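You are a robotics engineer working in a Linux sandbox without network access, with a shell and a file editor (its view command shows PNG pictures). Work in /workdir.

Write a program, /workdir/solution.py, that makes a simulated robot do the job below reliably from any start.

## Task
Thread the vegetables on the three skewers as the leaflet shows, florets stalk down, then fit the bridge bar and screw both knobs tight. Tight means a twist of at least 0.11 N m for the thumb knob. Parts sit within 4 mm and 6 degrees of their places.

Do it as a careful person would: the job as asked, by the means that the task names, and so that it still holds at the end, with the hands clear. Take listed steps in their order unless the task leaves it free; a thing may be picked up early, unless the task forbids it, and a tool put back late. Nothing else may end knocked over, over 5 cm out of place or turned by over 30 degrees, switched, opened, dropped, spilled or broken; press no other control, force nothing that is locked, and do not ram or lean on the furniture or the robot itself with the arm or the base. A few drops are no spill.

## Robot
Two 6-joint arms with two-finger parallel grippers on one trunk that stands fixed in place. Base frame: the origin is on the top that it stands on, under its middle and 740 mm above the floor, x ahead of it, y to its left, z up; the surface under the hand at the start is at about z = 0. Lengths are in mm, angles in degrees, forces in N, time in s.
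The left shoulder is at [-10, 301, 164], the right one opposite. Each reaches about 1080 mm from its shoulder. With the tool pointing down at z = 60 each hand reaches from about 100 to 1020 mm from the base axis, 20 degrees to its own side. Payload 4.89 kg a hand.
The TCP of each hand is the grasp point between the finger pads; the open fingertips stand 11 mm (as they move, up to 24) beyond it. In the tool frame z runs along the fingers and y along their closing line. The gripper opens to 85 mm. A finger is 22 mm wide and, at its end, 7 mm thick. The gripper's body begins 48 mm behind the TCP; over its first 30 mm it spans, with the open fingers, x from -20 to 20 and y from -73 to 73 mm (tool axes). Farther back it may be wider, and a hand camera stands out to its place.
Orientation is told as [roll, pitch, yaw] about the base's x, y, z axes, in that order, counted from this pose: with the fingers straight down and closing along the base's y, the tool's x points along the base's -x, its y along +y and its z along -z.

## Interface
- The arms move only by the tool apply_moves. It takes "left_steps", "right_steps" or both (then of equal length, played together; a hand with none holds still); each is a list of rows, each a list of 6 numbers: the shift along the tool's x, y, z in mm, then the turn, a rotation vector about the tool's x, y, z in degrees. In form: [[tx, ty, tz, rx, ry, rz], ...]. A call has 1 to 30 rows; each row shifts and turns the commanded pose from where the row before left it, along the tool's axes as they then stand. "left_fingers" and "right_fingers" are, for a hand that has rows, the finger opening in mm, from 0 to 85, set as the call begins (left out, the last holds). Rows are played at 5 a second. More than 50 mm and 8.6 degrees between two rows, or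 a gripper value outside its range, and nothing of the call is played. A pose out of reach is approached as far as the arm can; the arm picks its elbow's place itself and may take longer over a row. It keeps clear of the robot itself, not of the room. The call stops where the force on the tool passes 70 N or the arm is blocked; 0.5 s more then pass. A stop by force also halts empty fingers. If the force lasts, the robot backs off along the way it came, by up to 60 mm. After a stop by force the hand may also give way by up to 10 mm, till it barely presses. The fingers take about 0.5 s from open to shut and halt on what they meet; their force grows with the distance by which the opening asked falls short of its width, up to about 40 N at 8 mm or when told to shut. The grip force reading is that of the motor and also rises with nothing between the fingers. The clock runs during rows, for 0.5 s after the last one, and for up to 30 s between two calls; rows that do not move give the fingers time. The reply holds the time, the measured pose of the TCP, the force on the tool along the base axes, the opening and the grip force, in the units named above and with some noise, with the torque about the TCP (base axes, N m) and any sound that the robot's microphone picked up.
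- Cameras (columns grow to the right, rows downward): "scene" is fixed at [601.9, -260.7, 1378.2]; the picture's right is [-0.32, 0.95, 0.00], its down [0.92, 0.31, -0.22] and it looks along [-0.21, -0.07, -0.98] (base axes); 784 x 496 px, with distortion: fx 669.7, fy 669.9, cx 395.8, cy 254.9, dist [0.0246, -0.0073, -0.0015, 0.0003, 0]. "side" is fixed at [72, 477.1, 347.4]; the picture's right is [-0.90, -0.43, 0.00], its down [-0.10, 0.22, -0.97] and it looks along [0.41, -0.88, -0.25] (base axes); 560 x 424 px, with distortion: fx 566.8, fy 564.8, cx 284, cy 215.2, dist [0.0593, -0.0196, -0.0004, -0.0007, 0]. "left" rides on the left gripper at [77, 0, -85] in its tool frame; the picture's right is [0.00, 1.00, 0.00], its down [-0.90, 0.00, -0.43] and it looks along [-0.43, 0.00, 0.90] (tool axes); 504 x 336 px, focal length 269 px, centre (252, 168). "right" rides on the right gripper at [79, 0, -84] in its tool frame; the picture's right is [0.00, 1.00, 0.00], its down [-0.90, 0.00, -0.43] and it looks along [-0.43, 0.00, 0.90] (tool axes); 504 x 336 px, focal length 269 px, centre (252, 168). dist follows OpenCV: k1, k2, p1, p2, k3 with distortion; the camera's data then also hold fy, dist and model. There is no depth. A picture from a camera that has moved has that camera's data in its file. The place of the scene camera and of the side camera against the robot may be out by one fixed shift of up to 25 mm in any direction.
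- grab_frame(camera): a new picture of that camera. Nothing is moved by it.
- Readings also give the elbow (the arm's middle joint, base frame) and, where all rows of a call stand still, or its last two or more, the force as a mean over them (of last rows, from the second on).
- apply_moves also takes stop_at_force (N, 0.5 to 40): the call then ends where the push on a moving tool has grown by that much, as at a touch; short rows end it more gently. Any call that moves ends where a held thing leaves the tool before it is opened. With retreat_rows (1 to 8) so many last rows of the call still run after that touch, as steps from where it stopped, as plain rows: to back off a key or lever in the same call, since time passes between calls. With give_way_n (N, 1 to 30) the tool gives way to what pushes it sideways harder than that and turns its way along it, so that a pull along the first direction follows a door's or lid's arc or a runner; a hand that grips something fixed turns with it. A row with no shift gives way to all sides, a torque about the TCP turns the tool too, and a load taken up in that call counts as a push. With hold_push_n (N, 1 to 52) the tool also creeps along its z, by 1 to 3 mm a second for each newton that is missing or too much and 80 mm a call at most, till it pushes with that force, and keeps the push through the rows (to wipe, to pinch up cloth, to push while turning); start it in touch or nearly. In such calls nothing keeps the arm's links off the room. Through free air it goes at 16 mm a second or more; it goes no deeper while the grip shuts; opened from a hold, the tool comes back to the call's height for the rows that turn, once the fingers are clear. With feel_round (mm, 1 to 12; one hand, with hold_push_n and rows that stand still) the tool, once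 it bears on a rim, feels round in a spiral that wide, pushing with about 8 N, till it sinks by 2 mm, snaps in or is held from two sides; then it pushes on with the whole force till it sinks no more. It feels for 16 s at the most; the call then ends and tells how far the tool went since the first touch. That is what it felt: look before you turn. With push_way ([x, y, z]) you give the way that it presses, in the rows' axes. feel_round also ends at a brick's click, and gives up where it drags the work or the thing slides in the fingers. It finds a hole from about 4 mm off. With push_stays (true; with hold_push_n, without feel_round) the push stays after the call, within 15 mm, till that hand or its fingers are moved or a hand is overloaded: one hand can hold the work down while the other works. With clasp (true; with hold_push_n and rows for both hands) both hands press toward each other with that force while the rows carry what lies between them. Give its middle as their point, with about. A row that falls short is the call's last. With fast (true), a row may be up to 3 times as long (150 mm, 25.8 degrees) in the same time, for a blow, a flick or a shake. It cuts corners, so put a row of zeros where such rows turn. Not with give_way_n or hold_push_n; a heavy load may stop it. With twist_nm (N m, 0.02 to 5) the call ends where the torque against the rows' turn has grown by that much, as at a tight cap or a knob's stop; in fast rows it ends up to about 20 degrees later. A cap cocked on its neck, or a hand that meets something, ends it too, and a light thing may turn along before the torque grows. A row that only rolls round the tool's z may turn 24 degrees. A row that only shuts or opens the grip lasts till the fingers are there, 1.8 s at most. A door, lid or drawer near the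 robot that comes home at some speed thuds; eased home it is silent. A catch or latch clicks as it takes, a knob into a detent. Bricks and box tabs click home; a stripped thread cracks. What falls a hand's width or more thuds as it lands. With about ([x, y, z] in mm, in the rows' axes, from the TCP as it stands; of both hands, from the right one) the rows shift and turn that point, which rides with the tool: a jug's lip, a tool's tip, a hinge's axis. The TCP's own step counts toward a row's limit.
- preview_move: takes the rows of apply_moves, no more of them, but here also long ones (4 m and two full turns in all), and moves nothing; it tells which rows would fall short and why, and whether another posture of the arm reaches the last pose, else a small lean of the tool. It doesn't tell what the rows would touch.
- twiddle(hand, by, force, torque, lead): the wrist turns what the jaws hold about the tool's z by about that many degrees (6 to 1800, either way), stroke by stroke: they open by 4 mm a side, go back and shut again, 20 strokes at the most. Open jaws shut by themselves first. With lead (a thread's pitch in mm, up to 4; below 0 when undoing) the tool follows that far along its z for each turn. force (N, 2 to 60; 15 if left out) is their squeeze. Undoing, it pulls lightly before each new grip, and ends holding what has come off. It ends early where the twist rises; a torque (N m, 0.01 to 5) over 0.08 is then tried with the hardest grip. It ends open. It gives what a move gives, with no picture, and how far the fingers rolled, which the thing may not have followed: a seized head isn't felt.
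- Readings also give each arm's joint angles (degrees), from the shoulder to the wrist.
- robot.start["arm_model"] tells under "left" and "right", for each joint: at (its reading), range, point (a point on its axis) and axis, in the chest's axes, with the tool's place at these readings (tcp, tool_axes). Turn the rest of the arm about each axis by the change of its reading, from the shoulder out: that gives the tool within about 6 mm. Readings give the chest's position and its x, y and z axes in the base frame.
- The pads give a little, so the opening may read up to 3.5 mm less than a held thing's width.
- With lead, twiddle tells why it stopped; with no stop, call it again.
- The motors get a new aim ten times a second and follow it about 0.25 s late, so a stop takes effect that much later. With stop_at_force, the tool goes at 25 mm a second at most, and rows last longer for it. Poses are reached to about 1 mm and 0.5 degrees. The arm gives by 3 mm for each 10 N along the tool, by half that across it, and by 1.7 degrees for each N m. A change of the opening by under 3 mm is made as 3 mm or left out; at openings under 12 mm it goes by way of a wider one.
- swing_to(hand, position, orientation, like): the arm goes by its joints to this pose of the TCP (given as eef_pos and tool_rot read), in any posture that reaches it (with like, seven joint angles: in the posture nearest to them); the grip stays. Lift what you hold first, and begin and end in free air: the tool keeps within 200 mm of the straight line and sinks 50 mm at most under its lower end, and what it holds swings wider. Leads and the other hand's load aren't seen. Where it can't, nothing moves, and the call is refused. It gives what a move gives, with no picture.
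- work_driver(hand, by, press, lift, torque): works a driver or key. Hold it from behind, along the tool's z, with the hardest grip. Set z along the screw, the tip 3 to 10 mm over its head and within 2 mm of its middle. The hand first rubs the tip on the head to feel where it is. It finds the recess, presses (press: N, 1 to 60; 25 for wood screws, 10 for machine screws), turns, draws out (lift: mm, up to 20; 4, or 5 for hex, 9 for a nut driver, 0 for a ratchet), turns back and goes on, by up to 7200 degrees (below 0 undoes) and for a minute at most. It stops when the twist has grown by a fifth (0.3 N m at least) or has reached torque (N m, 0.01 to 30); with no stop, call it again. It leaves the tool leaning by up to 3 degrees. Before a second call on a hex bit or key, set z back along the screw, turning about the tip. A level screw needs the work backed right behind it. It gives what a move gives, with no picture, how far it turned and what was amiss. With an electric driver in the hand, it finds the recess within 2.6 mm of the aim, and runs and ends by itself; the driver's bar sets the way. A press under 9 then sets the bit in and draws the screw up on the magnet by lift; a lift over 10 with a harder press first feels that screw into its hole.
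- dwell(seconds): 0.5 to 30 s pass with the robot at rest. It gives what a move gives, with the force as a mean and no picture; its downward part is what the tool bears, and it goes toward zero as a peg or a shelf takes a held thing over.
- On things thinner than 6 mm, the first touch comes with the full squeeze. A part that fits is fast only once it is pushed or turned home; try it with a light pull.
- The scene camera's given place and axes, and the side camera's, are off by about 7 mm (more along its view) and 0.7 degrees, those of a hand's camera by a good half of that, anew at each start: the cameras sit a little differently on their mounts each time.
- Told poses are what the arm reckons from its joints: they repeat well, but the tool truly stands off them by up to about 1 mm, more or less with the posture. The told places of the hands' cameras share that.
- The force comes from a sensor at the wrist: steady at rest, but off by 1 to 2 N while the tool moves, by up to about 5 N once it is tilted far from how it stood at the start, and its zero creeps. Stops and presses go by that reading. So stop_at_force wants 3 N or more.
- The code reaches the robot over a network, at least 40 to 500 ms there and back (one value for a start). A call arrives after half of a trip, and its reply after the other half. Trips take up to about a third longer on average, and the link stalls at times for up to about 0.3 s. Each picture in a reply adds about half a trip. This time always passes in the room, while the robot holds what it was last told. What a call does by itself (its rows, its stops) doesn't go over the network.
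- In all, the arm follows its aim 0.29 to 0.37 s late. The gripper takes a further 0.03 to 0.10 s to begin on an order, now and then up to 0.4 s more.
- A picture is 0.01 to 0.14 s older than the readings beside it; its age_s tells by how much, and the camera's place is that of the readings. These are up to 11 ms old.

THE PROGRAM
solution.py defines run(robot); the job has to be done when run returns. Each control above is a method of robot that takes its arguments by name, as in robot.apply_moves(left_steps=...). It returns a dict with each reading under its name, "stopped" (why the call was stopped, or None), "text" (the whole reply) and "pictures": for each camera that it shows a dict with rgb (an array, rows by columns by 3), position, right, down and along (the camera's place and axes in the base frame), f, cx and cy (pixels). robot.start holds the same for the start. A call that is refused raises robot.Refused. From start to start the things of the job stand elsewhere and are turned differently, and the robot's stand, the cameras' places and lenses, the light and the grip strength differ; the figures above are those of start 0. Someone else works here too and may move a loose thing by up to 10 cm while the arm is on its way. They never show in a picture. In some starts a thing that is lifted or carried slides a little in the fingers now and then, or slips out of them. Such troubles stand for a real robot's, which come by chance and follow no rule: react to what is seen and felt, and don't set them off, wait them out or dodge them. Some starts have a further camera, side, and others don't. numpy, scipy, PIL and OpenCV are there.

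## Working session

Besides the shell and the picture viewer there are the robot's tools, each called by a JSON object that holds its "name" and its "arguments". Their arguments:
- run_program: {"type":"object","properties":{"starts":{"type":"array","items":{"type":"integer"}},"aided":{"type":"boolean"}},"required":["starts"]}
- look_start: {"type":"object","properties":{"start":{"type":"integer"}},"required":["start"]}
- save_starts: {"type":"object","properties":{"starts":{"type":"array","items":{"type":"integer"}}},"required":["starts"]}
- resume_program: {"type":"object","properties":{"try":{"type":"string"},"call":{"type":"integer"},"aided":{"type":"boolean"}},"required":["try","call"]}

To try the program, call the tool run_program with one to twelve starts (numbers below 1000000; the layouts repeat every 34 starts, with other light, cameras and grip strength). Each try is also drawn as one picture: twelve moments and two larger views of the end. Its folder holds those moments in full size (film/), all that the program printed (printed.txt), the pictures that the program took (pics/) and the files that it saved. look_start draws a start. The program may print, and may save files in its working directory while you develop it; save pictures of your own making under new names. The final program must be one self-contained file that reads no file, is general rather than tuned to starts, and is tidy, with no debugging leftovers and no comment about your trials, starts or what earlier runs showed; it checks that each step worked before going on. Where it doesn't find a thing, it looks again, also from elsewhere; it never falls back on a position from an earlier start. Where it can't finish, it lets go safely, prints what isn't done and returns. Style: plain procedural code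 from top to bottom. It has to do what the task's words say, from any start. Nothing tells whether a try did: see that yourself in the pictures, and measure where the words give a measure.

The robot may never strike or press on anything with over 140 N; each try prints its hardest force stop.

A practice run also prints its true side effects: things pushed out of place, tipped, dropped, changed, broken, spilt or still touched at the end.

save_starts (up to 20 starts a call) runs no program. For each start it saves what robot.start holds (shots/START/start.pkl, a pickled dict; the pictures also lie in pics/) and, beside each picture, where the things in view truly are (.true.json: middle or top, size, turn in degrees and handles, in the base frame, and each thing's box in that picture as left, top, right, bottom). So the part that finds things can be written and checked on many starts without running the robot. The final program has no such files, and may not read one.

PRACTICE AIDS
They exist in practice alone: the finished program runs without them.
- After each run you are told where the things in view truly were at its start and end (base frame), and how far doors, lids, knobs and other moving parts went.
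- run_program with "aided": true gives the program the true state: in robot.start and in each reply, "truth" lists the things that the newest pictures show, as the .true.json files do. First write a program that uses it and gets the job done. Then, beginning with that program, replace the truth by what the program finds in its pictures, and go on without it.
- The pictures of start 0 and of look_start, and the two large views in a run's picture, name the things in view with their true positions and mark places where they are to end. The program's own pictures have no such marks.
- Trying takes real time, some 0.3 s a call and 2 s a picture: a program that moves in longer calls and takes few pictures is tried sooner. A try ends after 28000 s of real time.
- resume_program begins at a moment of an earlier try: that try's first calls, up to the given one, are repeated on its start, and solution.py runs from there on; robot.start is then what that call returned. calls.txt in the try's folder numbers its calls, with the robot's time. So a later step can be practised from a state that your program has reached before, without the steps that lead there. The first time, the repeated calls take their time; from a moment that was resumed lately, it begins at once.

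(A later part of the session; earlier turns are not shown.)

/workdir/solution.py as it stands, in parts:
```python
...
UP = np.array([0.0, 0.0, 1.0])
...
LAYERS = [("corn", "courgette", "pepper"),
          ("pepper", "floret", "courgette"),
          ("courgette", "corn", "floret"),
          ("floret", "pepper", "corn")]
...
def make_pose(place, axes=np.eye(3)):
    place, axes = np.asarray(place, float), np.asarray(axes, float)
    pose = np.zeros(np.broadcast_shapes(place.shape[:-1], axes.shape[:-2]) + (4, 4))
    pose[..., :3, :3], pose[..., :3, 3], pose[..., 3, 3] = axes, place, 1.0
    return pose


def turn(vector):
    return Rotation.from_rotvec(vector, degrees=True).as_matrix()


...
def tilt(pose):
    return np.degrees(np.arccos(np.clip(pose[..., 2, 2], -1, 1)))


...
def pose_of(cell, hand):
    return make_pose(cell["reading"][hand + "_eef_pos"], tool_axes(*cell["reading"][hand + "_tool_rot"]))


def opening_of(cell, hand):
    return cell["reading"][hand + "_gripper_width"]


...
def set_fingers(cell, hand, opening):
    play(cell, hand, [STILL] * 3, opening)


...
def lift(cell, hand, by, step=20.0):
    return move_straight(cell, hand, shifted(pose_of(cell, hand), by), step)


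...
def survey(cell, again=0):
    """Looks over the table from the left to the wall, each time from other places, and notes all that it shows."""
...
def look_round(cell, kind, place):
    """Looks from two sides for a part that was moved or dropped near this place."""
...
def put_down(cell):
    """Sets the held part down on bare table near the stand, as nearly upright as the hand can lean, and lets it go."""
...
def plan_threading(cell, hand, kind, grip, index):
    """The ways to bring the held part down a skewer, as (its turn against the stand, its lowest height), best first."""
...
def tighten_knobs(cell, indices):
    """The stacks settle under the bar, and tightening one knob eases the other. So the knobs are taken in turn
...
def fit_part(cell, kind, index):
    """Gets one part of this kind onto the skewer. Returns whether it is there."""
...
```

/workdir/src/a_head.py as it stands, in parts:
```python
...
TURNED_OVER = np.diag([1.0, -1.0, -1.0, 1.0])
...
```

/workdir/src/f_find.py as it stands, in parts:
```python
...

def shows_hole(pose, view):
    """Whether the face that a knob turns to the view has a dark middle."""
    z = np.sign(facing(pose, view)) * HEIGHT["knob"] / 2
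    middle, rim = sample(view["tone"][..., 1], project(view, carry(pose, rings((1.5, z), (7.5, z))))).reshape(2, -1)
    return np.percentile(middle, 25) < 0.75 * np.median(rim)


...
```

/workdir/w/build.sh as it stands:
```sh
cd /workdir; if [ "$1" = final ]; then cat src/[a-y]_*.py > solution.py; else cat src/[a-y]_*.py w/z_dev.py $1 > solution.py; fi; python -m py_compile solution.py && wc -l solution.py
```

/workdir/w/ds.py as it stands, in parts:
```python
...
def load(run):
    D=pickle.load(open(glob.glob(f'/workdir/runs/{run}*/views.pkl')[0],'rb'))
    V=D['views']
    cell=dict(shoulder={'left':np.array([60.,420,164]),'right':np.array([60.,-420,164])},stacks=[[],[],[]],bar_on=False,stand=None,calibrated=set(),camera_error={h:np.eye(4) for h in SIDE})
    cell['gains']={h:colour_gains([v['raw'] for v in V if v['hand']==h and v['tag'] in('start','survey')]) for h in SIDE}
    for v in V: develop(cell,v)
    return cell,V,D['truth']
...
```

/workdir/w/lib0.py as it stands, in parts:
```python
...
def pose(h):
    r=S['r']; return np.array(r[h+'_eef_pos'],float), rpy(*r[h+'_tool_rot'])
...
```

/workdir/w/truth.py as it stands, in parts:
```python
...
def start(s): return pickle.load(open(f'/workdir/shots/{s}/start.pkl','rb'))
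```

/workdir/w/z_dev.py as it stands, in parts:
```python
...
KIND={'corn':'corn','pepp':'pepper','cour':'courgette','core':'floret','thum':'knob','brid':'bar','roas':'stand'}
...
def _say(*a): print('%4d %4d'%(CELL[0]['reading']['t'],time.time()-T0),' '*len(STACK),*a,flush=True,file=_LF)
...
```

```bash
cd /workdir; cat > w/x_drop.py <<'E'

_way_up,_thread,_enter=way_up,thread,enter
X=dict(lie=0,drop=False,dry=False,n=0)
def _true(kind,p):
    c=[t for t in TRUTH[0] or [] if KIND.get(t['name'][:4])==kind]
    return min(c,key=lambda t:np.linalg.norm(np.array(t['centre'])-p),default=None)
def way_up(cell,hand,pose,views):
    r=_way_up(cell,hand,pose,views);t=_true('knob',pose[:3,3])
    _say('TRUE knob',t and (t['centre'],t['tilt']),'found tilt %.0f'%tilt(r))
    if X['lie']>0:
        X['lie']=0 if tilt(r)>150 else X['lie']-1
        if X['lie']: return r@TURNED_OVER
    return r
def thread(cell,index):
    h=cell['hold']
    if X['dry'] and plan_threading(cell,h['hand'],h['kind'],h['grip'],index):
        put_down(cell,index);look_round(cell,'knob',pose_of(cell,h['hand'])[:3,3]);cell['hold']=None;raise StopIteration
    return _thread(cell,index)
def enter(cell,index,spin,lowest,pecks):
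    if X['drop']:
        X['drop']=False;hand=cell['hold']['hand'];d=X['dice']
        by=cell['stand'][:3,:3]@np.array([[1,d.choice([-1,1]),-1][index]*d.uniform(18,30),d.choice([-1,1])*d.uniform(10,22),-10])
        lift(cell,hand,by);set_fingers(cell,hand,opening_of(cell,hand)+15);_say('DROPPED',by);return False
    return _enter(cell,index,spin,lowest,pecks)
_fetch=fetch
def fetch(cell,part,index):
    X['n']+=1
    if X['n']>10: raise SystemExit('gave up')
    return _fetch(cell,part,index)
def do_job(cell):
    if not survey(cell,0): return
    X['dice']=np.random.default_rng(int(abs(cell['stand'][1,3])*10))
    try:
        X.update(lie=5,dry=True,n=-4)
        try: fit_part(cell,'knob',0)
        except StopIteration: print('knob righted after',X['n']+4)
        X.update(lie=0,dry=False)
        for number,layer in enumerate(LAYERS):
            for index,kind in enumerate(layer):
                X.update(n=0,drop=number>=1)
                ok=fit_part(cell,kind,index);print(kind,index,ok,X['n'])
                if not ok: return
                cell['stacks'][index].append(kind)
    except SystemExit as e: print(e,LOG['job'])
_begin2=begin
def begin(robot):
    if robot.start['t']<5: return _begin2(robot)
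    print({k:v for k,v in robot.start.items() if k in('t','stopped','text')})
    now=robot.start;robot.start=pickle.load(open('/workdir/shots/204/start.pkl','rb'));cell=_begin2(robot);cell['reading']=now
    cell['hand']='left';set_fingers(cell,'left',39);lift(cell,'left',70*UP)
    cell.update(stand=make_pose([352,-418,0],turn(-101*UP)),bar_on=True,stacks=[[l[i] for l in LAYERS] for i in range(3)])
    def job(cell):
        cell.update(side_wall=-838,leaflets=[(530,-653,-227)])
        _say('survey',survey(cell,0));X['n']=-5
        if fit_part(cell,'knob',2): tighten_knobs(cell,[0,2])
    globals()['do_job']=job
    return cell
E
sh w/build.sh w/x_drop.py; python3 -m pyflakes solution.py 2>/dev/null | head
```

```text
1940 solution.py
```

{"name": "run_program", "arguments": {"starts": [0,64,47,4,22,52], "aided": true}}

```text
start 0: the program ran to its end; ended at 1157 s after 610 calls; force stops 0; side effects: none; picture: runs/049_start0/film.png
truly, at the start (base frame, mm): roasting stand middle [353.0, -418.0, 62.0], turned -101.0 degrees; corn cob round middle [191.0, -154.0, 11.0], turned -45.0 degrees; pepper square middle [163.0, -565.0, 6.0], turned -178.0 degrees; courgette round middle [185.0, -373.0, 10.0], turned 91.0 degrees; cored floret middle [197.0, -740.0, 16.0], turned -20.0 degrees; courgette round middle [186.0, -502.0, 10.0], turned 117.0 degrees; cored floret middle [423.0, -723.0, 24.0], turned -89.0 degrees; corn cob round middle [559.0, -155.0, 11.0], turned 48.0 degrees; pepper square middle [154.0, -639.0, 6.0], turned -85.0 degrees; pepper square middle [331.0, -638.0, 14.0], turned 167.0 degrees; courgette round middle [424.0, -185.0, 18.0], turned 10.0 degrees; cored floret middle [487.0, -698.0, 24.0], turned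 1.0 degrees; corn cob round middle [423.0, -38.0, 11.0], turned 71.0 degrees; bridge bar middle [480.0, -443.0, 5.0], turned -94.0 degrees; thumb knob middle [160.0, -322.0, 9.0], turned 91.0 degrees; thumb knob middle [248.0, -325.0, 9.0], turned -152.0 degrees
truly, at the end (base frame, mm): roasting stand middle [314.0, -408.0, 62.0], turned -87.0 degrees; corn cob round middle [191.0, -154.0, 11.0], turned -45.0 degrees; pepper square middle [481.0, -89.0, 6.0], turned -171.0 degrees; courgette round middle [314.0, -409.0, 26.0], turned 177.0 degrees; cored floret middle [197.0, -740.0, 16.0], turned -20.0 degrees; courgette round middle [186.0, -502.0, 10.0], turned 117.0 degrees; cored floret middle [423.0, -723.0, 24.0], turned -89.0 degrees; corn cob round middle [311.0, -341.0, 27.0], turned 173.0 degrees; pepper square middle [288.0, -381.0, 14.0], turned 113.0 degrees; pepper square middle [318.0, -474.0, 22.0], turned -176.0 degrees; courgette round middle [424.0, -185.0, 18.0], turned 10.0 degrees; cored floret middle [487.0, -698.0, 24.0], turned 1.0 degrees; corn cob round middle [423.0, -38.0, 11.0], turned 71.0 degrees; bridge bar middle [480.0, -443.0, 5.0], turned -94.0 degrees; thumb knob middle [266.0, -86.0, 9.0], turned 47.0 degrees; thumb knob middle [338.0, -94.0, 9.0], turned 164.0 degrees
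knob righted after 6
corn 0 True 1
courgette 1 True 1
pepper 2 True 1
gave up ('pepper', 0)
Not done: pepper in layer 2 of the left skewer, floret in layer 2 of the middle skewer, courgette in layer 2 of the right skewer, courgette in layer 3 of the left skewer, corn in layer 3 of the middle skewer, floret in layer 3 of the right skewer, floret in layer 4 of the left skewer, pepper in layer 4 of the middle skewer, corn in layer 4 of the right skewer, bridge bar, left knob, right knob
real 1005 s cpu 145 s

start 64: the program ran to its end; ended at 1871 s after 1023 calls; force stops 0; side effects: none; picture: runs/049_start64/film.png
truly, at the start (base frame, mm): roasting stand middle [372.0, -226.0, 62.0], turned -89.0 degrees; corn cob round middle [164.0, -179.0, 11.0], turned -101.0 degrees; pepper square middle [550.0, -582.0, 6.0], turned 126.0 degrees; courgette round middle [375.0, 117.0, 10.0], turned 27.0 degrees; cored floret middle [371.0, -365.0, 17.0], turned -65.0 degrees; courgette round middle [236.0, 106.0, 10.0], turned -146.0 degrees; cored floret middle [479.0, -347.0, 16.0], turned -131.0 degrees; corn cob round middle [231.0, -188.0, 11.0], turned 2.0 degrees; pepper square middle [198.0, -273.0, 6.0], turned -166.0 degrees; pepper square middle [603.0, -509.0, 6.0], turned 89.0 degrees; courgette round middle [493.0, -162.0, 10.0], turned -72.0 degrees; cored floret middle [142.0, -500.0, 16.0], turned 112.0 degrees; corn cob round middle [136.0, -64.0, 11.0], turned -77.0 degrees; bridge bar middle [466.0, -218.0, 5.0], turned -84.0 degrees; thumb knob middle [259.0, -300.0, 9.0], turned -132.0 degrees; thumb knob middle [261.0, -237.0, 9.0], turned 84.0 degrees
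truly, at the end (base frame, mm): roasting stand middle [372.0, -226.0, 62.0], turned -89.0 degrees; corn cob round middle [263.0, -341.0, 11.0], turned -92.0 degrees; pepper square middle [550.0, -582.0, 6.0], turned 126.0 degrees; courgette round middle [372.0, -292.0, 38.0], turned -27.0 degrees; cored floret middle [373.0, -226.0, 52.0], turned -172.0 degrees; courgette round middle [371.0, -160.0, 60.0], turned -138.0 degrees; cored floret middle [389.0, -260.0, 25.0], turned -157.0 degrees; corn cob round middle [372.0, -160.0, 27.0], turned -85.0 degrees; pepper square middle [373.0, -293.0, 22.0], turned -89.0 degrees; pepper square middle [371.0, -162.0, 44.0], turned -153.0 degrees; courgette round middle [372.0, -225.0, 26.0], turned -157.0 degrees; cored floret middle [158.0, -493.0, 17.0], turned 113.0 degrees; corn cob round middle [373.0, -226.0, 79.0], turned 40.0 degrees; bridge bar middle [466.0, -218.0, 5.0], turned -84.0 degrees; thumb knob middle [445.0, 132.0, 9.0], turned 140.0 degrees; thumb knob middle [218.0, -126.0, 9.0], turned 55.0 degrees
knob righted after 5
corn 0 True 1
courgette 1 True 1
pepper 2 True 1
pepper 0 True 6
floret 1 True 2
courgette 2 True 4
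courgette 0 True 3
corn 1 True 2
gave up ('floret', 2)
Not done: floret in layer 3 of the right skewer, floret in layer 4 of the left skewer, pepper in layer 4 of the middle skewer, corn in layer 4 of the right skewer, bridge bar, left knob, right knob
real 1654 s cpu 207 s

start 47: the program ran to its end; ended at 1153 s after 669 calls; force stops 0; side effects: none; picture: runs/049_start47/film.png
truly, at the start (base frame, mm): roasting stand middle [368.0, -540.0, 62.0], turned -90.0 degrees; corn cob round middle [184.0, -210.0, 17.0], turned 146.0 degrees; pepper square middle [147.0, -608.0, 6.0], turned 156.0 degrees; courgette round middle [223.0, -358.0, 18.0], turned -135.0 degrees; cored floret middle [389.0, -762.0, 24.0], turned -84.0 degrees; courgette round middle [218.0, -290.0, 18.0], turned -122.0 degrees; cored floret middle [100.0, -779.0, 16.0], turned -80.0 degrees; corn cob round middle [527.0, -260.0, 11.0], turned 2.0 degrees; pepper square middle [269.0, -567.0, 6.0], turned 19.0 degrees; pepper square middle [222.0, -662.0, 6.0], turned 12.0 degrees; courgette round middle [469.0, -413.0, 10.0], turned -66.0 degrees; cored floret middle [489.0, -810.0, 24.0], turned 147.0 degrees; corn cob round middle [327.0, -379.0, 16.0], turned -176.0 degrees; bridge bar middle [468.0, -565.0, 5.0], turned -87.0 degrees; thumb knob middle [231.0, -488.0, 9.0], turned -54.0 degrees; thumb knob middle [210.0, -789.0, 9.0], turned 179.0 degrees
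truly, at the end (base frame, mm): roasting stand middle [368.0, -540.0, 62.0], turned -90.0 degrees; corn cob round middle [185.0, -210.0, 17.0], turned 146.0 degrees; pepper square middle [367.0, -473.0, 44.0], turned -166.0 degrees; courgette round middle [223.0, -358.0, 18.0], turned -135.0 degrees; cored floret middle [392.0, -509.0, 25.0], turned 101.0 degrees; courgette round middle [218.0, -290.0, 18.0], turned -122.0 degrees; cored floret middle [100.0, -779.0, 16.0], turned -80.0 degrees; corn cob round middle [527.0, -260.0, 11.0], turned 2.0 degrees; pepper square middle [368.0, -607.0, 22.0], turned -89.0 degrees; pepper square middle [222.0, -662.0, 6.0], turned 12.0 degrees; courgette round middle [367.0, -541.0, 26.0], turned 24.0 degrees; cored floret middle [489.0, -810.0, 24.0], turned 147.0 degrees; corn cob round middle [367.0, -473.0, 27.0], turned 80.0 degrees; bridge bar middle [468.0, -565.0, 5.0], turned -87.0 degrees; thumb knob middle [491.0, -186.0, 9.0], turned 112.0 degrees; thumb knob middle [599.0, -234.0, 9.0], turned -25.0 degrees
knob righted after 6
corn 0 True 1
courgette 1 True 1
pepper 2 True 1
pepper 0 True 2
gave up ('floret', 1)
Not done: floret in layer 2 of the middle skewer, courgette in layer 2 of the right skewer, courgette in layer 3 of the left skewer, corn in layer 3 of the middle skewer, floret in layer 3 of the right skewer, floret in layer 4 of the left skewer, pepper in layer 4 of the middle skewer, corn in layer 4 of the right skewer, bridge bar, left knob, right knob
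real 992 s cpu 121 s

start 4: the program ran to its end; ended at 2456 s after 1221 calls; force stops 0; side effects: none; picture: runs/049_start4/film.png
truly, at the start (base frame, mm): roasting stand middle [368.0, -140.0, 62.0], turned -90.0 degrees; corn cob round middle [434.0, 24.0, 19.0], turned 119.0 degrees; pepper square middle [549.0, -393.0, 6.0], turned 94.0 degrees; courgette round middle [140.0, 124.0, 10.0], turned -8.0 degrees; cored floret middle [177.0, -323.0, 16.0], turned -4.0 degrees; courgette round middle [109.0, 62.0, 10.0], turned 80.0 degrees; cored floret middle [255.0, -182.0, 16.0], turned -80.0 degrees; corn cob round middle [211.0, -52.0, 11.0], turned -155.0 degrees; pepper square middle [259.0, -405.0, 14.0], turned -145.0 degrees; pepper square middle [191.0, -436.0, 6.0], turned -174.0 degrees; courgette round middle [355.0, 3.0, 16.0], turned 68.0 degrees; cored floret middle [371.0, -409.0, 24.0], turned -78.0 degrees; corn cob round middle [414.0, 118.0, 19.0], turned 103.0 degrees; bridge bar middle [455.0, -125.0, 5.0], turned -91.0 degrees; thumb knob middle [194.0, -223.0, 9.0], turned -157.0 degrees; thumb knob middle [146.0, -32.0, 9.0], turned 31.0 degrees
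truly, at the end (base frame, mm): roasting stand middle [280.0, -125.0, 62.0], turned -63.0 degrees; corn cob round middle [250.0, -65.0, 27.0], turned -135.0 degrees; pepper square middle [312.0, -184.0, 22.0], turned -58.0 degrees; courgette round middle [311.0, -184.0, 38.0], turned -165.0 degrees; cored floret middle [280.0, -126.0, 52.0], turned 131.0 degrees; courgette round middle [251.0, -66.0, 60.0], turned -110.0 degrees; cored floret middle [250.0, -66.0, 86.0], turned 46.0 degrees; corn cob round middle [280.0, -124.0, 79.0], turned -164.0 degrees; pepper square middle [280.0, -124.0, 96.0], turned -73.0 degrees; pepper square middle [250.0, -65.0, 44.0], turned 26.0 degrees; courgette round middle [281.0, -125.0, 26.0], turned -32.0 degrees; cored floret middle [311.0, -183.0, 64.0], turned -165.0 degrees; corn cob round middle [310.0, -183.0, 91.0], turned -82.0 degrees; bridge bar middle [456.0, -125.0, 5.0], turned -91.0 degrees; thumb knob middle [218.0, 13.0, 9.0], turned -171.0 degrees; thumb knob middle [74.0, -99.0, 9.0], turned 35.0 degrees
knob righted after 5
corn 0 True 1
courgette 1 True 1
pepper 2 True 2
pepper 0 True 3
floret 1 True 3
courgette 2 True 2
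courgette 0 True 6
corn 1 True 3
floret 2 True 6
floret 0 True 2
pepper 1 True 4
corn 2 True 4
Not done: bridge bar, left knob, right knob
real 2234 s cpu 218 s

start 22: the program ran to its end; ended at 1258 s after 773 calls; force stops 0; side effects: none; picture: runs/049_start22/film.png
truly, at the start (base frame, mm): roasting stand middle [374.0, -152.0, 62.0], turned -90.0 degrees; corn cob round middle [274.0, -7.0, 11.0], turned 49.0 degrees; pepper square middle [190.0, -150.0, 6.0], turned -66.0 degrees; courgette round middle [339.0, 82.0, 18.0], turned 5.0 degrees; cored floret middle [202.0, -289.0, 16.0], turned -61.0 degrees; courgette round middle [475.0, -235.0, 10.0], turned -106.0 degrees; cored floret middle [388.0, -374.0, 24.0], turned 122.0 degrees; corn cob round middle [406.0, 187.0, 19.0], turned 84.0 degrees; pepper square middle [373.0, -478.0, 6.0], turned 87.0 degrees; pepper square middle [197.0, -357.0, 6.0], turned 132.0 degrees; courgette round middle [284.0, -110.0, 10.0], turned 99.0 degrees; cored floret middle [546.0, -387.0, 16.0], turned 62.0 degrees; corn cob round middle [153.0, 14.0, 11.0], turned 9.0 degrees; bridge bar middle [452.0, -110.0, 5.0], turned -91.0 degrees; thumb knob middle [153.0, -225.0, 9.0], turned -162.0 degrees; thumb knob middle [254.0, -165.0, 9.0], turned -96.0 degrees
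truly, at the end (base frame, mm): roasting stand middle [374.0, -152.0, 62.0], turned -90.0 degrees; corn cob round middle [374.0, -85.0, 27.0], turned 168.0 degrees; pepper square middle [375.0, -217.0, 22.0], turned -176.0 degrees; courgette round middle [373.0, -217.0, 38.0], turned -95.0 degrees; cored floret middle [375.0, -153.0, 52.0], turned -165.0 degrees; courgette round middle [376.0, -120.0, 60.0], turned 70.0 degrees; cored floret middle [342.0, -173.0, 29.0], turned -141.0 degrees; corn cob round middle [406.0, 187.0, 19.0], turned 84.0 degrees; pepper square middle [373.0, -478.0, 6.0], turned 87.0 degrees; pepper square middle [373.0, -85.0, 44.0], turned -179.0 degrees; courgette round middle [375.0, -152.0, 26.0], turned -160.0 degrees; cored floret middle [546.0, -387.0, 16.0], turned 62.0 degrees; corn cob round middle [153.0, 14.0, 11.0], turned 9.0 degrees; bridge bar middle [452.0, -110.0, 5.0], turned -91.0 degrees; thumb knob middle [153.0, -225.0, 9.0], turned -162.0 degrees; thumb knob middle [227.0, -63.0, 9.0], turned 146.0 degrees
knob righted after 4
corn 0 True 1
courgette 1 True 1
pepper 2 True 1
pepper 0 True 4
floret 1 True 2
courgette 2 True 2
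courgette 0 False 10
Not done: courgette in layer 3 of the left skewer, corn in layer 3 of the middle skewer, floret in layer 3 of the right skewer, floret in layer 4 of the left skewer, pepper in layer 4 of the middle skewer, corn in layer 4 of the right skewer, bridge bar, left knob, right knob
real 1070 s cpu 107 s

start 52: the program ran to its end; ended at 1216 s after 594 calls; force stops 0; side effects: none; picture: runs/049_start52/film.png
truly, at the start (base frame, mm): roasting stand middle [368.0, -240.0, 62.0], turned -90.0 degrees; corn cob round middle [587.0, 80.0, 11.0], turned -25.0 degrees; pepper square middle [177.0, -521.0, 6.0], turned -33.0 degrees; courgette round middle [243.0, -62.0, 15.0], turned -65.0 degrees; cored floret middle [264.0, -401.0, 24.0], turned -78.0 degrees; courgette round middle [470.0, -164.0, 10.0], turned -155.0 degrees; cored floret middle [502.0, -553.0, 16.0], turned 58.0 degrees; corn cob round middle [306.0, -8.0, 19.0], turned -93.0 degrees; pepper square middle [370.0, -582.0, 6.0], turned -137.0 degrees; pepper square middle [194.0, -418.0, 6.0], turned -66.0 degrees; courgette round middle [200.0, 27.0, 10.0], turned 102.0 degrees; cored floret middle [281.0, -518.0, 24.0], turned -146.0 degrees; corn cob round middle [394.0, 116.0, 11.0], turned -166.0 degrees; bridge bar middle [210.0, -218.0, 5.0], turned -81.0 degrees; thumb knob middle [489.0, -342.0, 9.0], turned 152.0 degrees; thumb knob middle [265.0, -158.0, 9.0], turned 102.0 degrees
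truly, at the end (base frame, mm): roasting stand middle [291.0, -222.0, 62.0], turned -69.0 degrees; corn cob round middle [587.0, 80.0, 11.0], turned -25.0 degrees; pepper square middle [543.0, 143.0, 6.0], turned -80.0 degrees; courgette round middle [243.0, -63.0, 15.0], turned -67.0 degrees; cored floret middle [264.0, -401.0, 24.0], turned -78.0 degrees; courgette round middle [292.0, -222.0, 26.0], turned 150.0 degrees; cored floret middle [502.0, -553.0, 16.0], turned 58.0 degrees; corn cob round middle [266.0, -159.0, 27.0], turned 4.0 degrees; pepper square middle [315.0, -282.0, 22.0], turned -69.0 degrees; pepper square middle [255.0, -203.0, 14.0], turned -65.0 degrees; courgette round middle [200.0, 27.0, 10.0], turned 102.0 degrees; cored floret middle [281.0, -518.0, 24.0], turned -146.0 degrees; corn cob round middle [394.0, 116.0, 11.0], turned -166.0 degrees; bridge bar middle [177.0, -218.0, 5.0], turned -80.0 degrees; thumb knob middle [321.0, 115.0, 9.0], turned -67.0 degrees; thumb knob middle [471.0, 122.0, 9.0], turned -100.0 degrees
knob righted after 5
corn 0 True 1
courgette 1 True 1
pepper 2 True 3
gave up ('pepper', 0)
Not done: pepper in layer 2 of the left skewer, floret in layer 2 of the middle skewer, courgette in layer 2 of the right skewer, courgette in layer 3 of the left skewer, corn in layer 3 of the middle skewer, floret in layer 3 of the right skewer, floret in layer 4 of the left skewer, pepper in layer 4 of the middle skewer, corn in layer 4 of the right skewer, bridge bar, left knob, right knob
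real 1058 s cpu 152 s
```

```bash
cd /workdir; for s in 0 52; do echo "#### $s"; grep -A200 "DROPPED" runs/049_start$s/log.txt | grep -vE "measure_stand|slide_seen" | sed 's/the force on the tool changed.*//' | cut -c1-165 | head -48; done
```

```text
#### 0
 630  532   DROPPED [-21.2 -23.3 -10. ]
 632  533   sight_skewer FAILED
 632  533   sight_skewer FAILED
 632  533   sight_skewer FAILED
 632  533    seen_on_skewer False v89 err [25.9 30.3 30. ] true tilt 180 yaw 114.0
 637  537    seen_on_skewer False v89 err [25.8 30.2 30. ] true tilt 180 yaw 114.0
 644  542   look_round [([338.0, -381.0], 0.98, 0), ([482.0, -90.0], 0.93, 0), ([359.0, -18.0], 0.88, 0)]
 657  555    measure_part pepper [ 339.8 -382.4   16.2] tilt 11.5 yaw -152.1 score 0.69 v[93, 94] err [-0.2  0.6  2.2] true tilt 180 yaw 114.0
 681  575    measure_part pepper [ 339.7 -383.    17.9] tilt 9.3 yaw 28.3 score 0.69 v[95, 96] err [-0.3  0.   3.9] true tilt 180 yaw 114.0
 695  588    STOP ['take'] [ 336.  -383.1   41.8] w 58.1 0.0N F [0.8, -0.2, 1.7] stopped in row 4 (left hand): 
 699  593   take left FAILED [ 339.6 -382.9   18.2] tilt 8.9 yaw 27.7 w 58.1 0.1N F [-0.3, -0.5, -0.7]
 709  600   look_round [([340.0, -383.0], 0.98, 1), ([482.0, -90.0], 0.93, 0), ([359.0, -18.0], 0.88, 0)]
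 719  611    measure_part pepper [ 340.6 -383.3   14. ] tilt 0.0 yaw -154.6 score 0.69 v[100, 101] err [ 0.6 -0.3  0. ] true tilt 180 yaw 115.0
 744  635    measure_part pepper [ 339.9 -383.2   17.5] tilt 9.3 yaw -153.1 score 0.66 v[102, 103] err [-0.1 -0.2  3.5] true tilt 180 yaw 115.0
 751  641    refused ['take'] right [ 337.2 -383.    36. ]
 751  642    refused ['take'] right [ 337.2 -383.    36. ]
 754  644     STOP ['drag'] [ 340.4 -385.1  158.4] w 0.0 31.9N F [-0.1, -0.1, -1.0] 
 758  647     STOP ['drag'] [ 330.4 -372.1   74.8] w 0.0 32.1N F [1.4, -0.2, -0.2] 
 761  650     STOP ['drag'] [ 330.6 -373.    41.6] w 0.0 32.0N F [0.8, 0.8, 1.8] stopped in row 13 (right hand): 
 767  662     STOP ['drag'] [ 251.4 -368.3   34.4] w 0.0 32.7N F [1.5, 0.4, -0.6] 
 769  663     STOP ['drag'] [ 251.4 -368.1   84.4] w 0.0 32.4N F [1.3, 0.6, -1.0] 
 769  663    drag right to [ 260.1 -378.8   17.5]
 769  663   take right FAILED [ 260.1 -378.8   17.5] tilt 9.3 yaw -153.1 w 0.0 32.4N F [1.3, 0.6, -1.0]
 775  668   look_round [([311.0, -381.0], 0.84, 0), ([482.0, -90.0], 0.93, 0), ([359.0, -18.0], 0.88, 0)]
 796  685    measure_part pepper [ 314.2 -382.7   14. ] tilt 0.0 yaw 28.1 score 0.70 v[106, 107] err [0.2 0.3 0. ] true tilt 180 yaw 116.0
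 804  694     STOP ['drag'] [ 310.2 -383.9  147.8] w 85.1 0.0N F [0.4, 0.4, -0.9] 
 806  695     STOP ['drag'] [ 310.1 -384.   147.6] w 0.0 32.1N F [0.4, 0.6, -0.6] 
 815  702     STOP ['drag'] [ 297.2 -374.8   69. ] w 0.0 32.3N F [-1.5, 0.5, 0.4] 
 818  705     STOP ['drag'] [ 297.2 -374.7   40.8] w 0.0 31.9N F [-0.6, -0.5, 1.2] stopped in row 12 (left hand): 
 823  715     STOP ['drag'] [ 252.7 -373.2   35.9] w 0.0 31.7N F [-0.6, 0.8, 0.4] 
 825  716     STOP ['drag'] [ 252.9 -373.3   77.3] w 0.0 32.2N F [-1.4, -0.5, 0.3] 
 825  716    drag left to [ 269.2 -381.1   14. ]
 825  716   take left FAILED [ 269.2 -381.1   14. ] tilt 0.0 yaw 28.1 w 0.0 32.2N F [-1.4, -0.5, 0.3]
 832  721   look_round [([305.0, -381.0], 0.91, 0), ([482.0, -90.0], 0.93, 0), ([359.0, -18.0], 0.88, 0)]
 845  734    measure_part pepper [ 307. -383.   14.] tilt 0.0 yaw 30.8 score 0.74 v[110, 111] err [1. 0. 0.] true tilt 180 yaw 115.0
 853  743     STOP ['drag'] [ 301.6 -380.7   87.8] w 0.0 32.2N F [0.3, 0.3, 0.0] 
 857  746     STOP ['drag'] [ 292.3 -372.9   68.8] w 0.0 31.9N F [-1.4, -0.1, 1.4] 
 860  749     STOP ['drag'] [ 292.5 -372.8   40.8] w 0.0 31.8N F [-1.6, 0.1, 1.4] stopped in row 12 (left hand): 
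 865  757     STOP ['drag'] [ 247.4 -373.7   33.6] w 0.0 32.2N F [-1.0, 0.4, 0.1] 
 866  758     STOP ['drag'] [ 247.3 -373.6   78.4] w 0.0 32.2N F [-1.2, 0.3, 0.2] 
 866  758    drag left to [ 262.  -383.6   14. ]
 866  758   take left FAILED [ 262.  -383.6   14. ] tilt 0.0 yaw 30.8 w 0.0 32.2N F [-1.2, 0.3, 0.2]
 881  767   look_round [([302.0, -384.0], 0.89, 0), ([482.0, -90.0], 0.93, 0), ([359.0, -18.0], 0.88, 0)]
 896  781    measure_part pepper [ 307.3 -381.8   14.6] tilt 12.7 yaw -69.2 score 0.72 v[114, 115] err [1.3 1.2 0.6] true tilt 180 yaw 112.0
 910  793    STOP ['take'] [ 302.4 -383.1   43.3] w 49.2 0.0N F [0.9, -0.6, 1.2] stopped in row 13 (left hand): 
 914  798   take left FAILED [ 306.6 -382.7   14. ] tilt 0.0 yaw -69.7 w 49.2 0.0N F [0.2, 0.7, 0.2]
 922  803   look_round [([307.0, -383.0], 0.89, 1), ([482.0, -90.0], 0.93, 0), ([359.0, -18.0], 0.88, 0)]
 942  819    measure_part pepper [ 306.4 -382.8   14. ] tilt 0.0 yaw 25.7 score 0.65 v[119, 120] err [0.4 0.2 0. ] true tilt 180 yaw 112.0
#### 52
 699  585   DROPPED [ 14.  -24.3 -10. ]
 701  586   EXTRA ['fit_part'] [('hardest press of base, trunk or arm so far', '83 N'), ('stops so far', 2)]
 701  586   sight_skewer FAILED
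 701  586   sight_skewer FAILED
 701  586   sight_skewer FAILED
 701  586    seen_on_skewer False v94 err [17.6 35.2 30. ] true tilt 180 yaw -53.0
 707  589    EXTRA ['shows_threaded'] [('hardest press of base, trunk or arm so far', '83 N'), ('stops so far', 2)]
 707  590    seen_on_skewer False v94 err [18.1 35.5 30. ] true tilt 180 yaw -53.0
 710  591    EXTRA ['look_round'] [('hardest press of base, trunk or arm so far', '83 N'), ('stops so far', 2)]
 715  595    EXTRA ['look_round'] [('hardest press of base, trunk or arm so far', '83 N'), ('stops so far', 2)]
 715  596   look_round [([347.0, -207.0], 0.93, 0), ([542.0, 141.0], 0.9, 0), ([359.0, 186.0], 0.87, 0)]
 723  606    EXTRA ['examine'] [('hardest press of base, trunk or arm so far', '83 N'), ('stops so far', 2)]
 729  609    EXTRA ['examine'] [('hardest press of base, trunk or arm so far', '83 N'), ('stops so far', 2)]
 729  611    measure_part pepper [ 346.1 -207.5   16.6] tilt 10.1 yaw -53.6 score 0.63 v[98, 99] err [-2.9  0.5  2.6] true tilt 180 yaw -53.0
 735  617    EXTRA ['take'] [('hardest press of base, trunk or arm so far', '83 N'), ('stops so far', 2)]
 737  618    EXTRA ['take'] [('hardest press of base, trunk or arm so far', '83 N'), ('stops so far', 2)]
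 739  620    EXTRA ['take'] [('hardest press of base, trunk or arm so far', '83 N'), ('stops so far', 2)]
 743  623    STOP ['take'] [ 342.1 -208.4   42.6] w 52.3 0.6N F [-0.6, -0.1, 1.6] stopped in row 13 (right hand): 
 743  623    EXTRA ['take'] [('hardest press of base, trunk or arm so far', '83 N'), ('stops so far', 2)]
 745  626    EXTRA ['take'] [('hardest press of base, trunk or arm so far', '83 N'), ('stops so far', 2)]
 747  628    EXTRA ['take'] [('hardest press of base, trunk or arm so far', '83 N'), ('stops so far', 2)]
 747  628   take right FAILED [ 346.4 -207.8   15.9] tilt 9.4 yaw -53.5 w 52.3 0.0N F [0.0, 0.4, 0.1]
 750  630    EXTRA ['look_round'] [('hardest press of base, trunk or arm so far', '83 N'), ('stops so far', 2)]
 756  634    EXTRA ['look_round'] [('hardest press of base, trunk or arm so far', '83 N'), ('stops so far', 2)]
 756  635   look_round [([346.0, -208.0], 0.93, 1), ([542.0, 141.0], 0.9, 0), ([359.0, 186.0], 0.87, 0)]
 763  641   EXTRA ['fit_part'] [('hardest press of base, trunk or arm so far', '83 N'), ('stops so far', 2)]
 768  644    EXTRA ['examine'] [('hardest press of base, trunk or arm so far', '83 N'), ('stops so far', 2)]
 775  649    EXTRA ['examine'] [('hardest press of base, trunk or arm so far', '83 N'), ('stops so far', 2)]
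 775  650    measure_part pepper [ 346.9 -208.6   12.5] tilt 18.5 yaw 124.9 score 0.69 v[103, 104] err [-2.1 -0.6 -1.5] true tilt 180 yaw -53.0
 785  662     STOP ['drag'] [ 345.7 -211.6  159.8] w 85.0 0.1N F [-0.5, 0.4, -0.2] 
 785  662     EXTRA ['drag'] [('hardest press of base, trunk or arm so far', '83 N'), ('stops so far', 2)]
 788  664     STOP ['drag'] [ 345.7 -211.5  159.7] w 0.0 21.0N F [-0.1, 0.1, 0.1] 
 788  664     EXTRA ['drag'] [('hardest press of base, trunk or arm so far', '83 N'), ('stops so far', 2)]
 793  667     STOP ['drag'] [ 339.1 -211.6   73. ] w 0.0 19.9N F [-0.5, 0.3, -0.6] 
 793  667     EXTRA ['drag'] [('hardest press of base, trunk or arm so far', '83 N'), ('stops so far', 2)]
 796  670     STOP ['drag'] [ 339.2 -211.7   43. ] w 0.0 20.6N F [-1.0, -0.3, 0.6] stopped in row 12 (left hand): 
 796  670     EXTRA ['drag'] [('hardest press of base, trunk or arm so far', '83 N'), ('stops so far', 2)]
 803  679     STOP ['drag'] [ 260.8 -219.5   22.9] w 0.0 20.8N F [4.9, 1.5, 8.1] 
 803  679     EXTRA ['drag'] [('hardest press of base, trunk or arm so far', '83 N'), ('stops so far', 2)]
 805  681     STOP ['drag'] [ 259.4 -218.4   79.4] w 0.0 20.5N F [-0.7, 0.0, -0.8] 
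 805  681     EXTRA ['drag'] [('hardest press of base, trunk or arm so far', '83 N'), ('stops so far', 2)]
 805  681    drag left to [ 267.2 -215.4   12.5]
 805  681   take left FAILED [ 267.2 -215.4   12.5] tilt 18.5 yaw 124.9 w 0.0 20.5N F [-0.7, 0.0, -0.8]
 808  683    EXTRA ['look_round'] [('hardest press of base, trunk or arm so far', '83 N'), ('stops so far', 2)]
 814  687    EXTRA ['look_round'] [('hardest press of base, trunk or arm so far', '83 N'), ('stops so far', 2)]
 814  688   look_round [([344.0, -210.0], 0.97, 0), ([542.0, 141.0], 0.9, 0), ([359.0, 186.0], 0.87, 0)]
 822  696    EXTRA ['examine'] [('hardest press of base, trunk or arm so far', '83 N'), ('stops so far', 2)]
 830  701    EXTRA ['examine'] [('hardest press of base, trunk or arm so far', '83 N'), ('stops so far', 2)]
```

```bash
cd /workdir; for s in 0 64 47 4 22 52; do echo "#### $s"; sed -n '/=== knob/,/=== corn/p' runs/049_start$s/log.txt | grep -E "TRUE|take|shows_hole" | cut -c10-110 | awk '{$1=$1; printf "%s | ", $0} END {print ""}' | sed -E 's/ F \[[^]]*\]//g; s/ v[0-9]+//g; s/shows_hole/hole/g' | cut -c1-1100; done
```

```text
#### 0
hole False facing 0.90 | TRUE knob ([248.0, -325.0, 9.0], 0) found tilt 0 | take left ok [ 0.4 -0. 19.2] askew -179.7 w 26.3 31.2N | hole False facing 0.90 | TRUE knob ([160.0, -322.0, 9.0], 0) found tilt 0 | STOP ['take'] [ 170.8 -311.5 29.9] w 41.4 0.0N stopped in row 3 (left hand): | take left FAILED [ 161.1 -322.4 8.4] tilt 179.2 yaw -7.6 w 41.4 0.1N | hole False facing 0.90 | TRUE knob ([160.0, -322.0, 9.0], 0) found tilt 0 | take right ok [-5.8 0. 21.7] askew 125.8 w 26.6 38.8N | hole False facing 0.92 | TRUE knob ([331.0, -78.0, 9.0], 0) found tilt 0 | take right ok [-0.1 0. 18. ] askew -179.4 w 26.3 31.1N | hole True facing -0.62 | TRUE knob ([241.0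, -84.0, 13.0], 86) found tilt 87 | take right ok [ 5.2 -0. 18.5] askew -32.0 w 26.3 35.9N | hole False facing 0.92 | TRUE knob ([267.0, -86.0, 9.0], 0) found tilt 0 | take right ok [-0.4 0. 19.3] askew -0.0 w 26.6 39.2N | 
#### 64
hole False facing 0.91 | TRUE knob ([261.0, -237.0, 9.0], 0) found tilt 0 | take left FAILED [ 260.9 -237.1 8.2] tilt 179.1 yaw -7.5 w 42.2 0.1N | hole False facing 0.91 | TRUE knob ([259.0, -300.0, 9.0], 0) found tilt 0 | take left ok [-0. 0. 19.1] askew -178.8 w 26.3 18.2N | hole False facing 0.91 | TRUE knob ([190.0, -225.0, 9.0], 0) found tilt 0 | take left ok [ 0.5 -0. 18.9] askew -178.4 w 26.6 22.3N | hole False facing 0.91 | TRUE knob ([222.0, -144.0, 9.0], 0) found tilt 0 | EXTRA ['take'] [('hardest press of base, trunk or arm so far', '69 N'), ('stops so far', 2)] | EXTRA ['take'] [('hardest press of base, trunk or arm so far', '69 N'), ('stops so far', 2)] | EXTRA ['take'] [('hardest press of base, trunk or arm so far', '69 N'), ('stops so far', 2)] | EXTRA ['take'] [('hardest press of base, trunk or arm so far', '69 N'), ('stops so far', 2)] | EXTRA ['take'] [('hardest press of base, trunk or arm so far', '69 N'), ('stops so far', 2)] | EXTRA ['take'] [('hardest press of base, trunk or arm so far', '69 N'), ('stops so far', 2)] | take left ok [ 0. -0. 19.] askew -179.2 w 2
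#### 47
hole False facing 0.92 | TRUE knob ([231.0, -488.0, 9.0], 0) found tilt 0 | take right ok [-2.7 0. 20.1] askew 159.3 w 26.3 22.6N | hole False facing 0.91 | TRUE knob ([210.0, -789.0, 9.0], 0) found tilt 0 | take right ok [-0.8 -0. 18.2] askew -179.4 w 25.9 22.7N | hole False facing 0.92 | TRUE knob ([610.0, -280.0, 9.0], 0) found tilt 0 | take right ok [-5.8 -0. 21.2] askew 137.9 w 26.3 22.5N | hole False facing 0.64 | TRUE knob ([597.0, -233.0, 13.0], 86) found tilt 89 | hole False facing -0.66 | TRUE knob ([597.0, -233.0, 13.0], 86) found tilt 87 | take left ok [ 5.8 0. 19.1] askew -32.2 w 26.3 22.6N | hole True facing -0.63 | TRUE knob ([487.0, -184.0, 13.0], 86) found tilt 86 | take right ok [-5.2 -0. 18.6] askew 31.8 w 26.3 22.0N | hole False facing 0.91 | TRUE knob ([486.0, -184.0, 9.0], 0) found tilt 0 | take right ok [ 0.1 -0. 18.5] askew 0.1 w 26.3 22.1N | 
#### 4
hole False facing 0.90 | TRUE knob ([194.0, -223.0, 9.0], 0) found tilt 0 | take left ok [ 0.3 0. 19.3] askew -176.6 w 26.9 24.1N | hole False facing 0.90 | TRUE knob ([238.0, -102.0, 9.0], 0) found tilt 0 | take left ok [ 0.3 -0. 18.2] askew 178.1 w 26.9 24.2N | hole False facing 0.90 | TRUE knob ([247.0, -130.0, 9.0], 0) found tilt 0 | take left ok [-0.5 -0. 18.2] askew 179.6 w 26.0 24.5N | hole False facing 0.91 | TRUE knob ([146.0, -32.0, 9.0], 0) found tilt 0 | take right FAILED [146.1 -31.5 6. ] tilt 178.8 yaw 6.3 w 42.0 0.0N | hole False facing 0.91 | TRUE knob ([234.0, -104.0, 9.0], 0) found tilt 0 | take right ok [-0.9 0. 18.6] askew -0.3 w 26.3 24.0N | 
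#### 22
hole False facing 0.90 | TRUE knob ([254.0, -165.0, 9.0], 0) found tilt 0 | take left ok [ 0.6 -0. 18.4] askew -179.5 w 26.4 32.4N | hole False facing 0.90 | TRUE knob ([221.0, -67.0, 9.0], 0) found tilt 0 | take left ok [-0.6 0. 18.8] askew 179.7 w 26.4 31.8N | hole False facing 0.90 | TRUE knob ([215.0, -71.0, 9.0], 0) found tilt 0 | take left ok [ 0.4 0. 18.1] askew 178.2 w 26.4 31.5N | hole False facing 0.90 | TRUE knob ([235.0, -56.0, 9.0], 0) found tilt 0 | hole False facing 0.91 | TRUE knob ([235.0, -56.0, 9.0], 0) found tilt 0 | take right ok [ 0.2 -0. 18.3] askew -0.2 w 26.8 32.4N | 
#### 52
hole False facing 0.90 | TRUE knob ([265.0, -158.0, 9.0], 0) found tilt 0 | take left ok [-0.6 -0. 19. ] askew 180.0 w 26.5 29.4N | hole False facing 0.89 | TRUE knob ([489.0, -342.0, 9.0], 0) found tilt 0 | EXTRA ['take'] [('hardest press of base, trunk or arm so far', '83 N'), ('stops so far', 2)] | EXTRA ['take'] [('hardest press of base, trunk or arm so far', '83 N'), ('stops so far', 2)] | EXTRA ['take'] [('hardest press of base, trunk or arm so far', '83 N'), ('stops so far', 2)] | EXTRA ['take'] [('hardest press of base, trunk or arm so far', '83 N'), ('stops so far', 2)] | EXTRA ['take'] [('hardest press of base, trunk or arm so far', '83 N'), ('stops so far', 2)] | EXTRA ['take'] [('hardest press of base, trunk or arm so far', '83 N'), ('stops so far', 2)] | take left ok [-0.1 0. 19.2] askew 179.3 w 26.5 29.8N | hole False facing 0.89 | TRUE knob ([219.0, -369.0, 9.0], 0) found tilt 0 | EXTRA ['take'] [('hardest press of base, trunk or arm so far', '83 N'), ('stops so far', 2)] | EXTRA ['take'] [('hardest press of base, trunk or arm so far', '83 N'), ('stops so far', 2)] | E
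```

```bash
cd /workdir; grep -l "hardest press" runs/*/log.txt; for s in 64 52; do echo "#### $s"; n=$(grep -n -m1 "hardest press" runs/049_start$s/log.txt | cut -d: -f1); sed -n "$((n-5)),$((n+8))p" runs/049_start$s/log.txt | cut -c1-260; grep -o "hardest press[^]]*" runs/049_start$s/log.txt | uniq -c; done; grep -h -i -E "press of|hardest" runs/04[4-7]*/printed.txt | head -3
```

```text
runs/049_start52/log.txt
runs/049_start64/log.txt
#### 64
 169  133     shows_hole False facing 0.91 v29
 169  133    way_up tilt 0 -> 0
 169  133    TRUE knob ([190.0, -225.0, 9.0], 0) found tilt 0
 185  146   take left ok [ 0.5 -0.  18.9] askew -178.4 w 26.6 22.3N F [0.1, 0.7, 0.0]
 198  160    STOP ['put_down'] [ 215.2 -110.3   33.5] w 26.6 22.3N F [-0.3, -0.8, 1.3] stopped in row 16 (left hand): the arm was blocked (forearm on something outside); the commanded pose is now the measured one
 198  160    EXTRA ['put_down'] [('the left forearm leant on something, up to 70 N', ''), ('hardest press of base, trunk or arm so far', '67 N'), ('stops so far', 1)]
 199  162    STOP ['put_down'] [ 215.1 -110.4   33.8] w 26.6 22.3N F [-0.3, -0.8, 1.6] stopped in row 3 (left hand): the arm was blocked (forearm on something outside); the commanded pose is now the measured one
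 199  162    EXTRA ['put_down'] [('the left forearm leant on something, up to 72 N', ''), ('hardest press of base, trunk or arm so far', '69 N'), ('stops so far', 2)]
 201  163    EXTRA ['put_down'] [('the left forearm leant on something, up to 29 N', ''), ('hardest press of base, trunk or arm so far', '69 N'), ('stops so far', 2)]
 203  165    EXTRA ['put_down'] [('the left forearm leant on something, up to 29 N', ''), ('hardest press of base, trunk or arm so far', '69 N'), ('stops so far', 2)]
 203  165   put_down [ 215.4 -110.5  103.2]
 205  167    EXTRA ['look_round'] [('hardest press of base, trunk or arm so far', '69 N'), ('stops so far', 2)]
 209  169    EXTRA ['look_round'] [('hardest press of base, trunk or arm so far', '69 N'), ('stops so far', 2)]
 209  170    measure_stand [0.63, 0.63]FAILED v34
      1 hardest press of base, trunk or arm so far', '67 N'), ('stops so far', 1)
     14 hardest press of base, trunk or arm so far', '69 N'), ('stops so far', 2)
      1 hardest press of base, trunk or arm so far', '69 N'), ('stops so far', 3)
    469 hardest press of base, trunk or arm so far', '71 N'), ('stops so far', 4)
#### 52
  91   68     shows_hole False facing 0.90 v19
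  91   68    way_up tilt 0 -> 0
  91   68    TRUE knob ([265.0, -158.0, 9.0], 0) found tilt 0
 108   82   take left ok [-0.6 -0.  19. ] askew 180.0 w 26.5 29.4N F [0.0, 0.3, -0.4]
 120   94    STOP ['put_down'] [ 228.9 -334.5   33.8] w 26.5 29.9N F [2.2, -0.4, 1.2] stopped in row 17 (left hand): the arm was blocked (forearm on something outside); the commanded pose is now the measured one
 120   94    EXTRA ['put_down'] [('the left forearm leant on something, up to 73 N', ''), ('hardest press of base, trunk or arm so far', '73 N'), ('stops so far', 1)]
 122   97    STOP ['put_down'] [ 229.8 -335.1   34.4] w 26.5 29.0N F [1.6, -0.3, 1.2] stopped in row 5 (left hand): the arm was blocked (forearm on something outside); the commanded pose is now the measured one
 122   97    EXTRA ['put_down'] [('the left forearm leant on something, up to 83 N', ''), ('hardest press of base, trunk or arm so far', '83 N'), ('stops so far', 2)]
 124   99    EXTRA ['put_down'] [('the left forearm leant on something, up to 18 N', ''), ('hardest press of base, trunk or arm so far', '83 N'), ('stops so far', 2)]
 126  100    EXTRA ['put_down'] [('the left forearm leant on something, up to 18 N', ''), ('hardest press of base, trunk or arm so far', '83 N'), ('stops so far', 2)]
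 126  100   put_down [ 229.2 -334.9  103.7]
 133  104    EXTRA ['look_round'] [('hardest press of base, trunk or arm so far', '83 N'), ('stops so far', 2)]
 136  106    EXTRA ['look_round'] [('hardest press of base, trunk or arm so far', '83 N'), ('stops so far', 2)]
 136  107    measure_stand [0.84, 0.84][ 367.2 -239.     0. ] tilt 0.0 yaw -89.9 err [-0.8  1.   0. ] true tilt 0 yaw -90.0 v23
      1 hardest press of base, trunk or arm so far', '73 N'), ('stops so far', 1)
    262 hardest press of base, trunk or arm so far', '83 N'), ('stops so far', 2)
```

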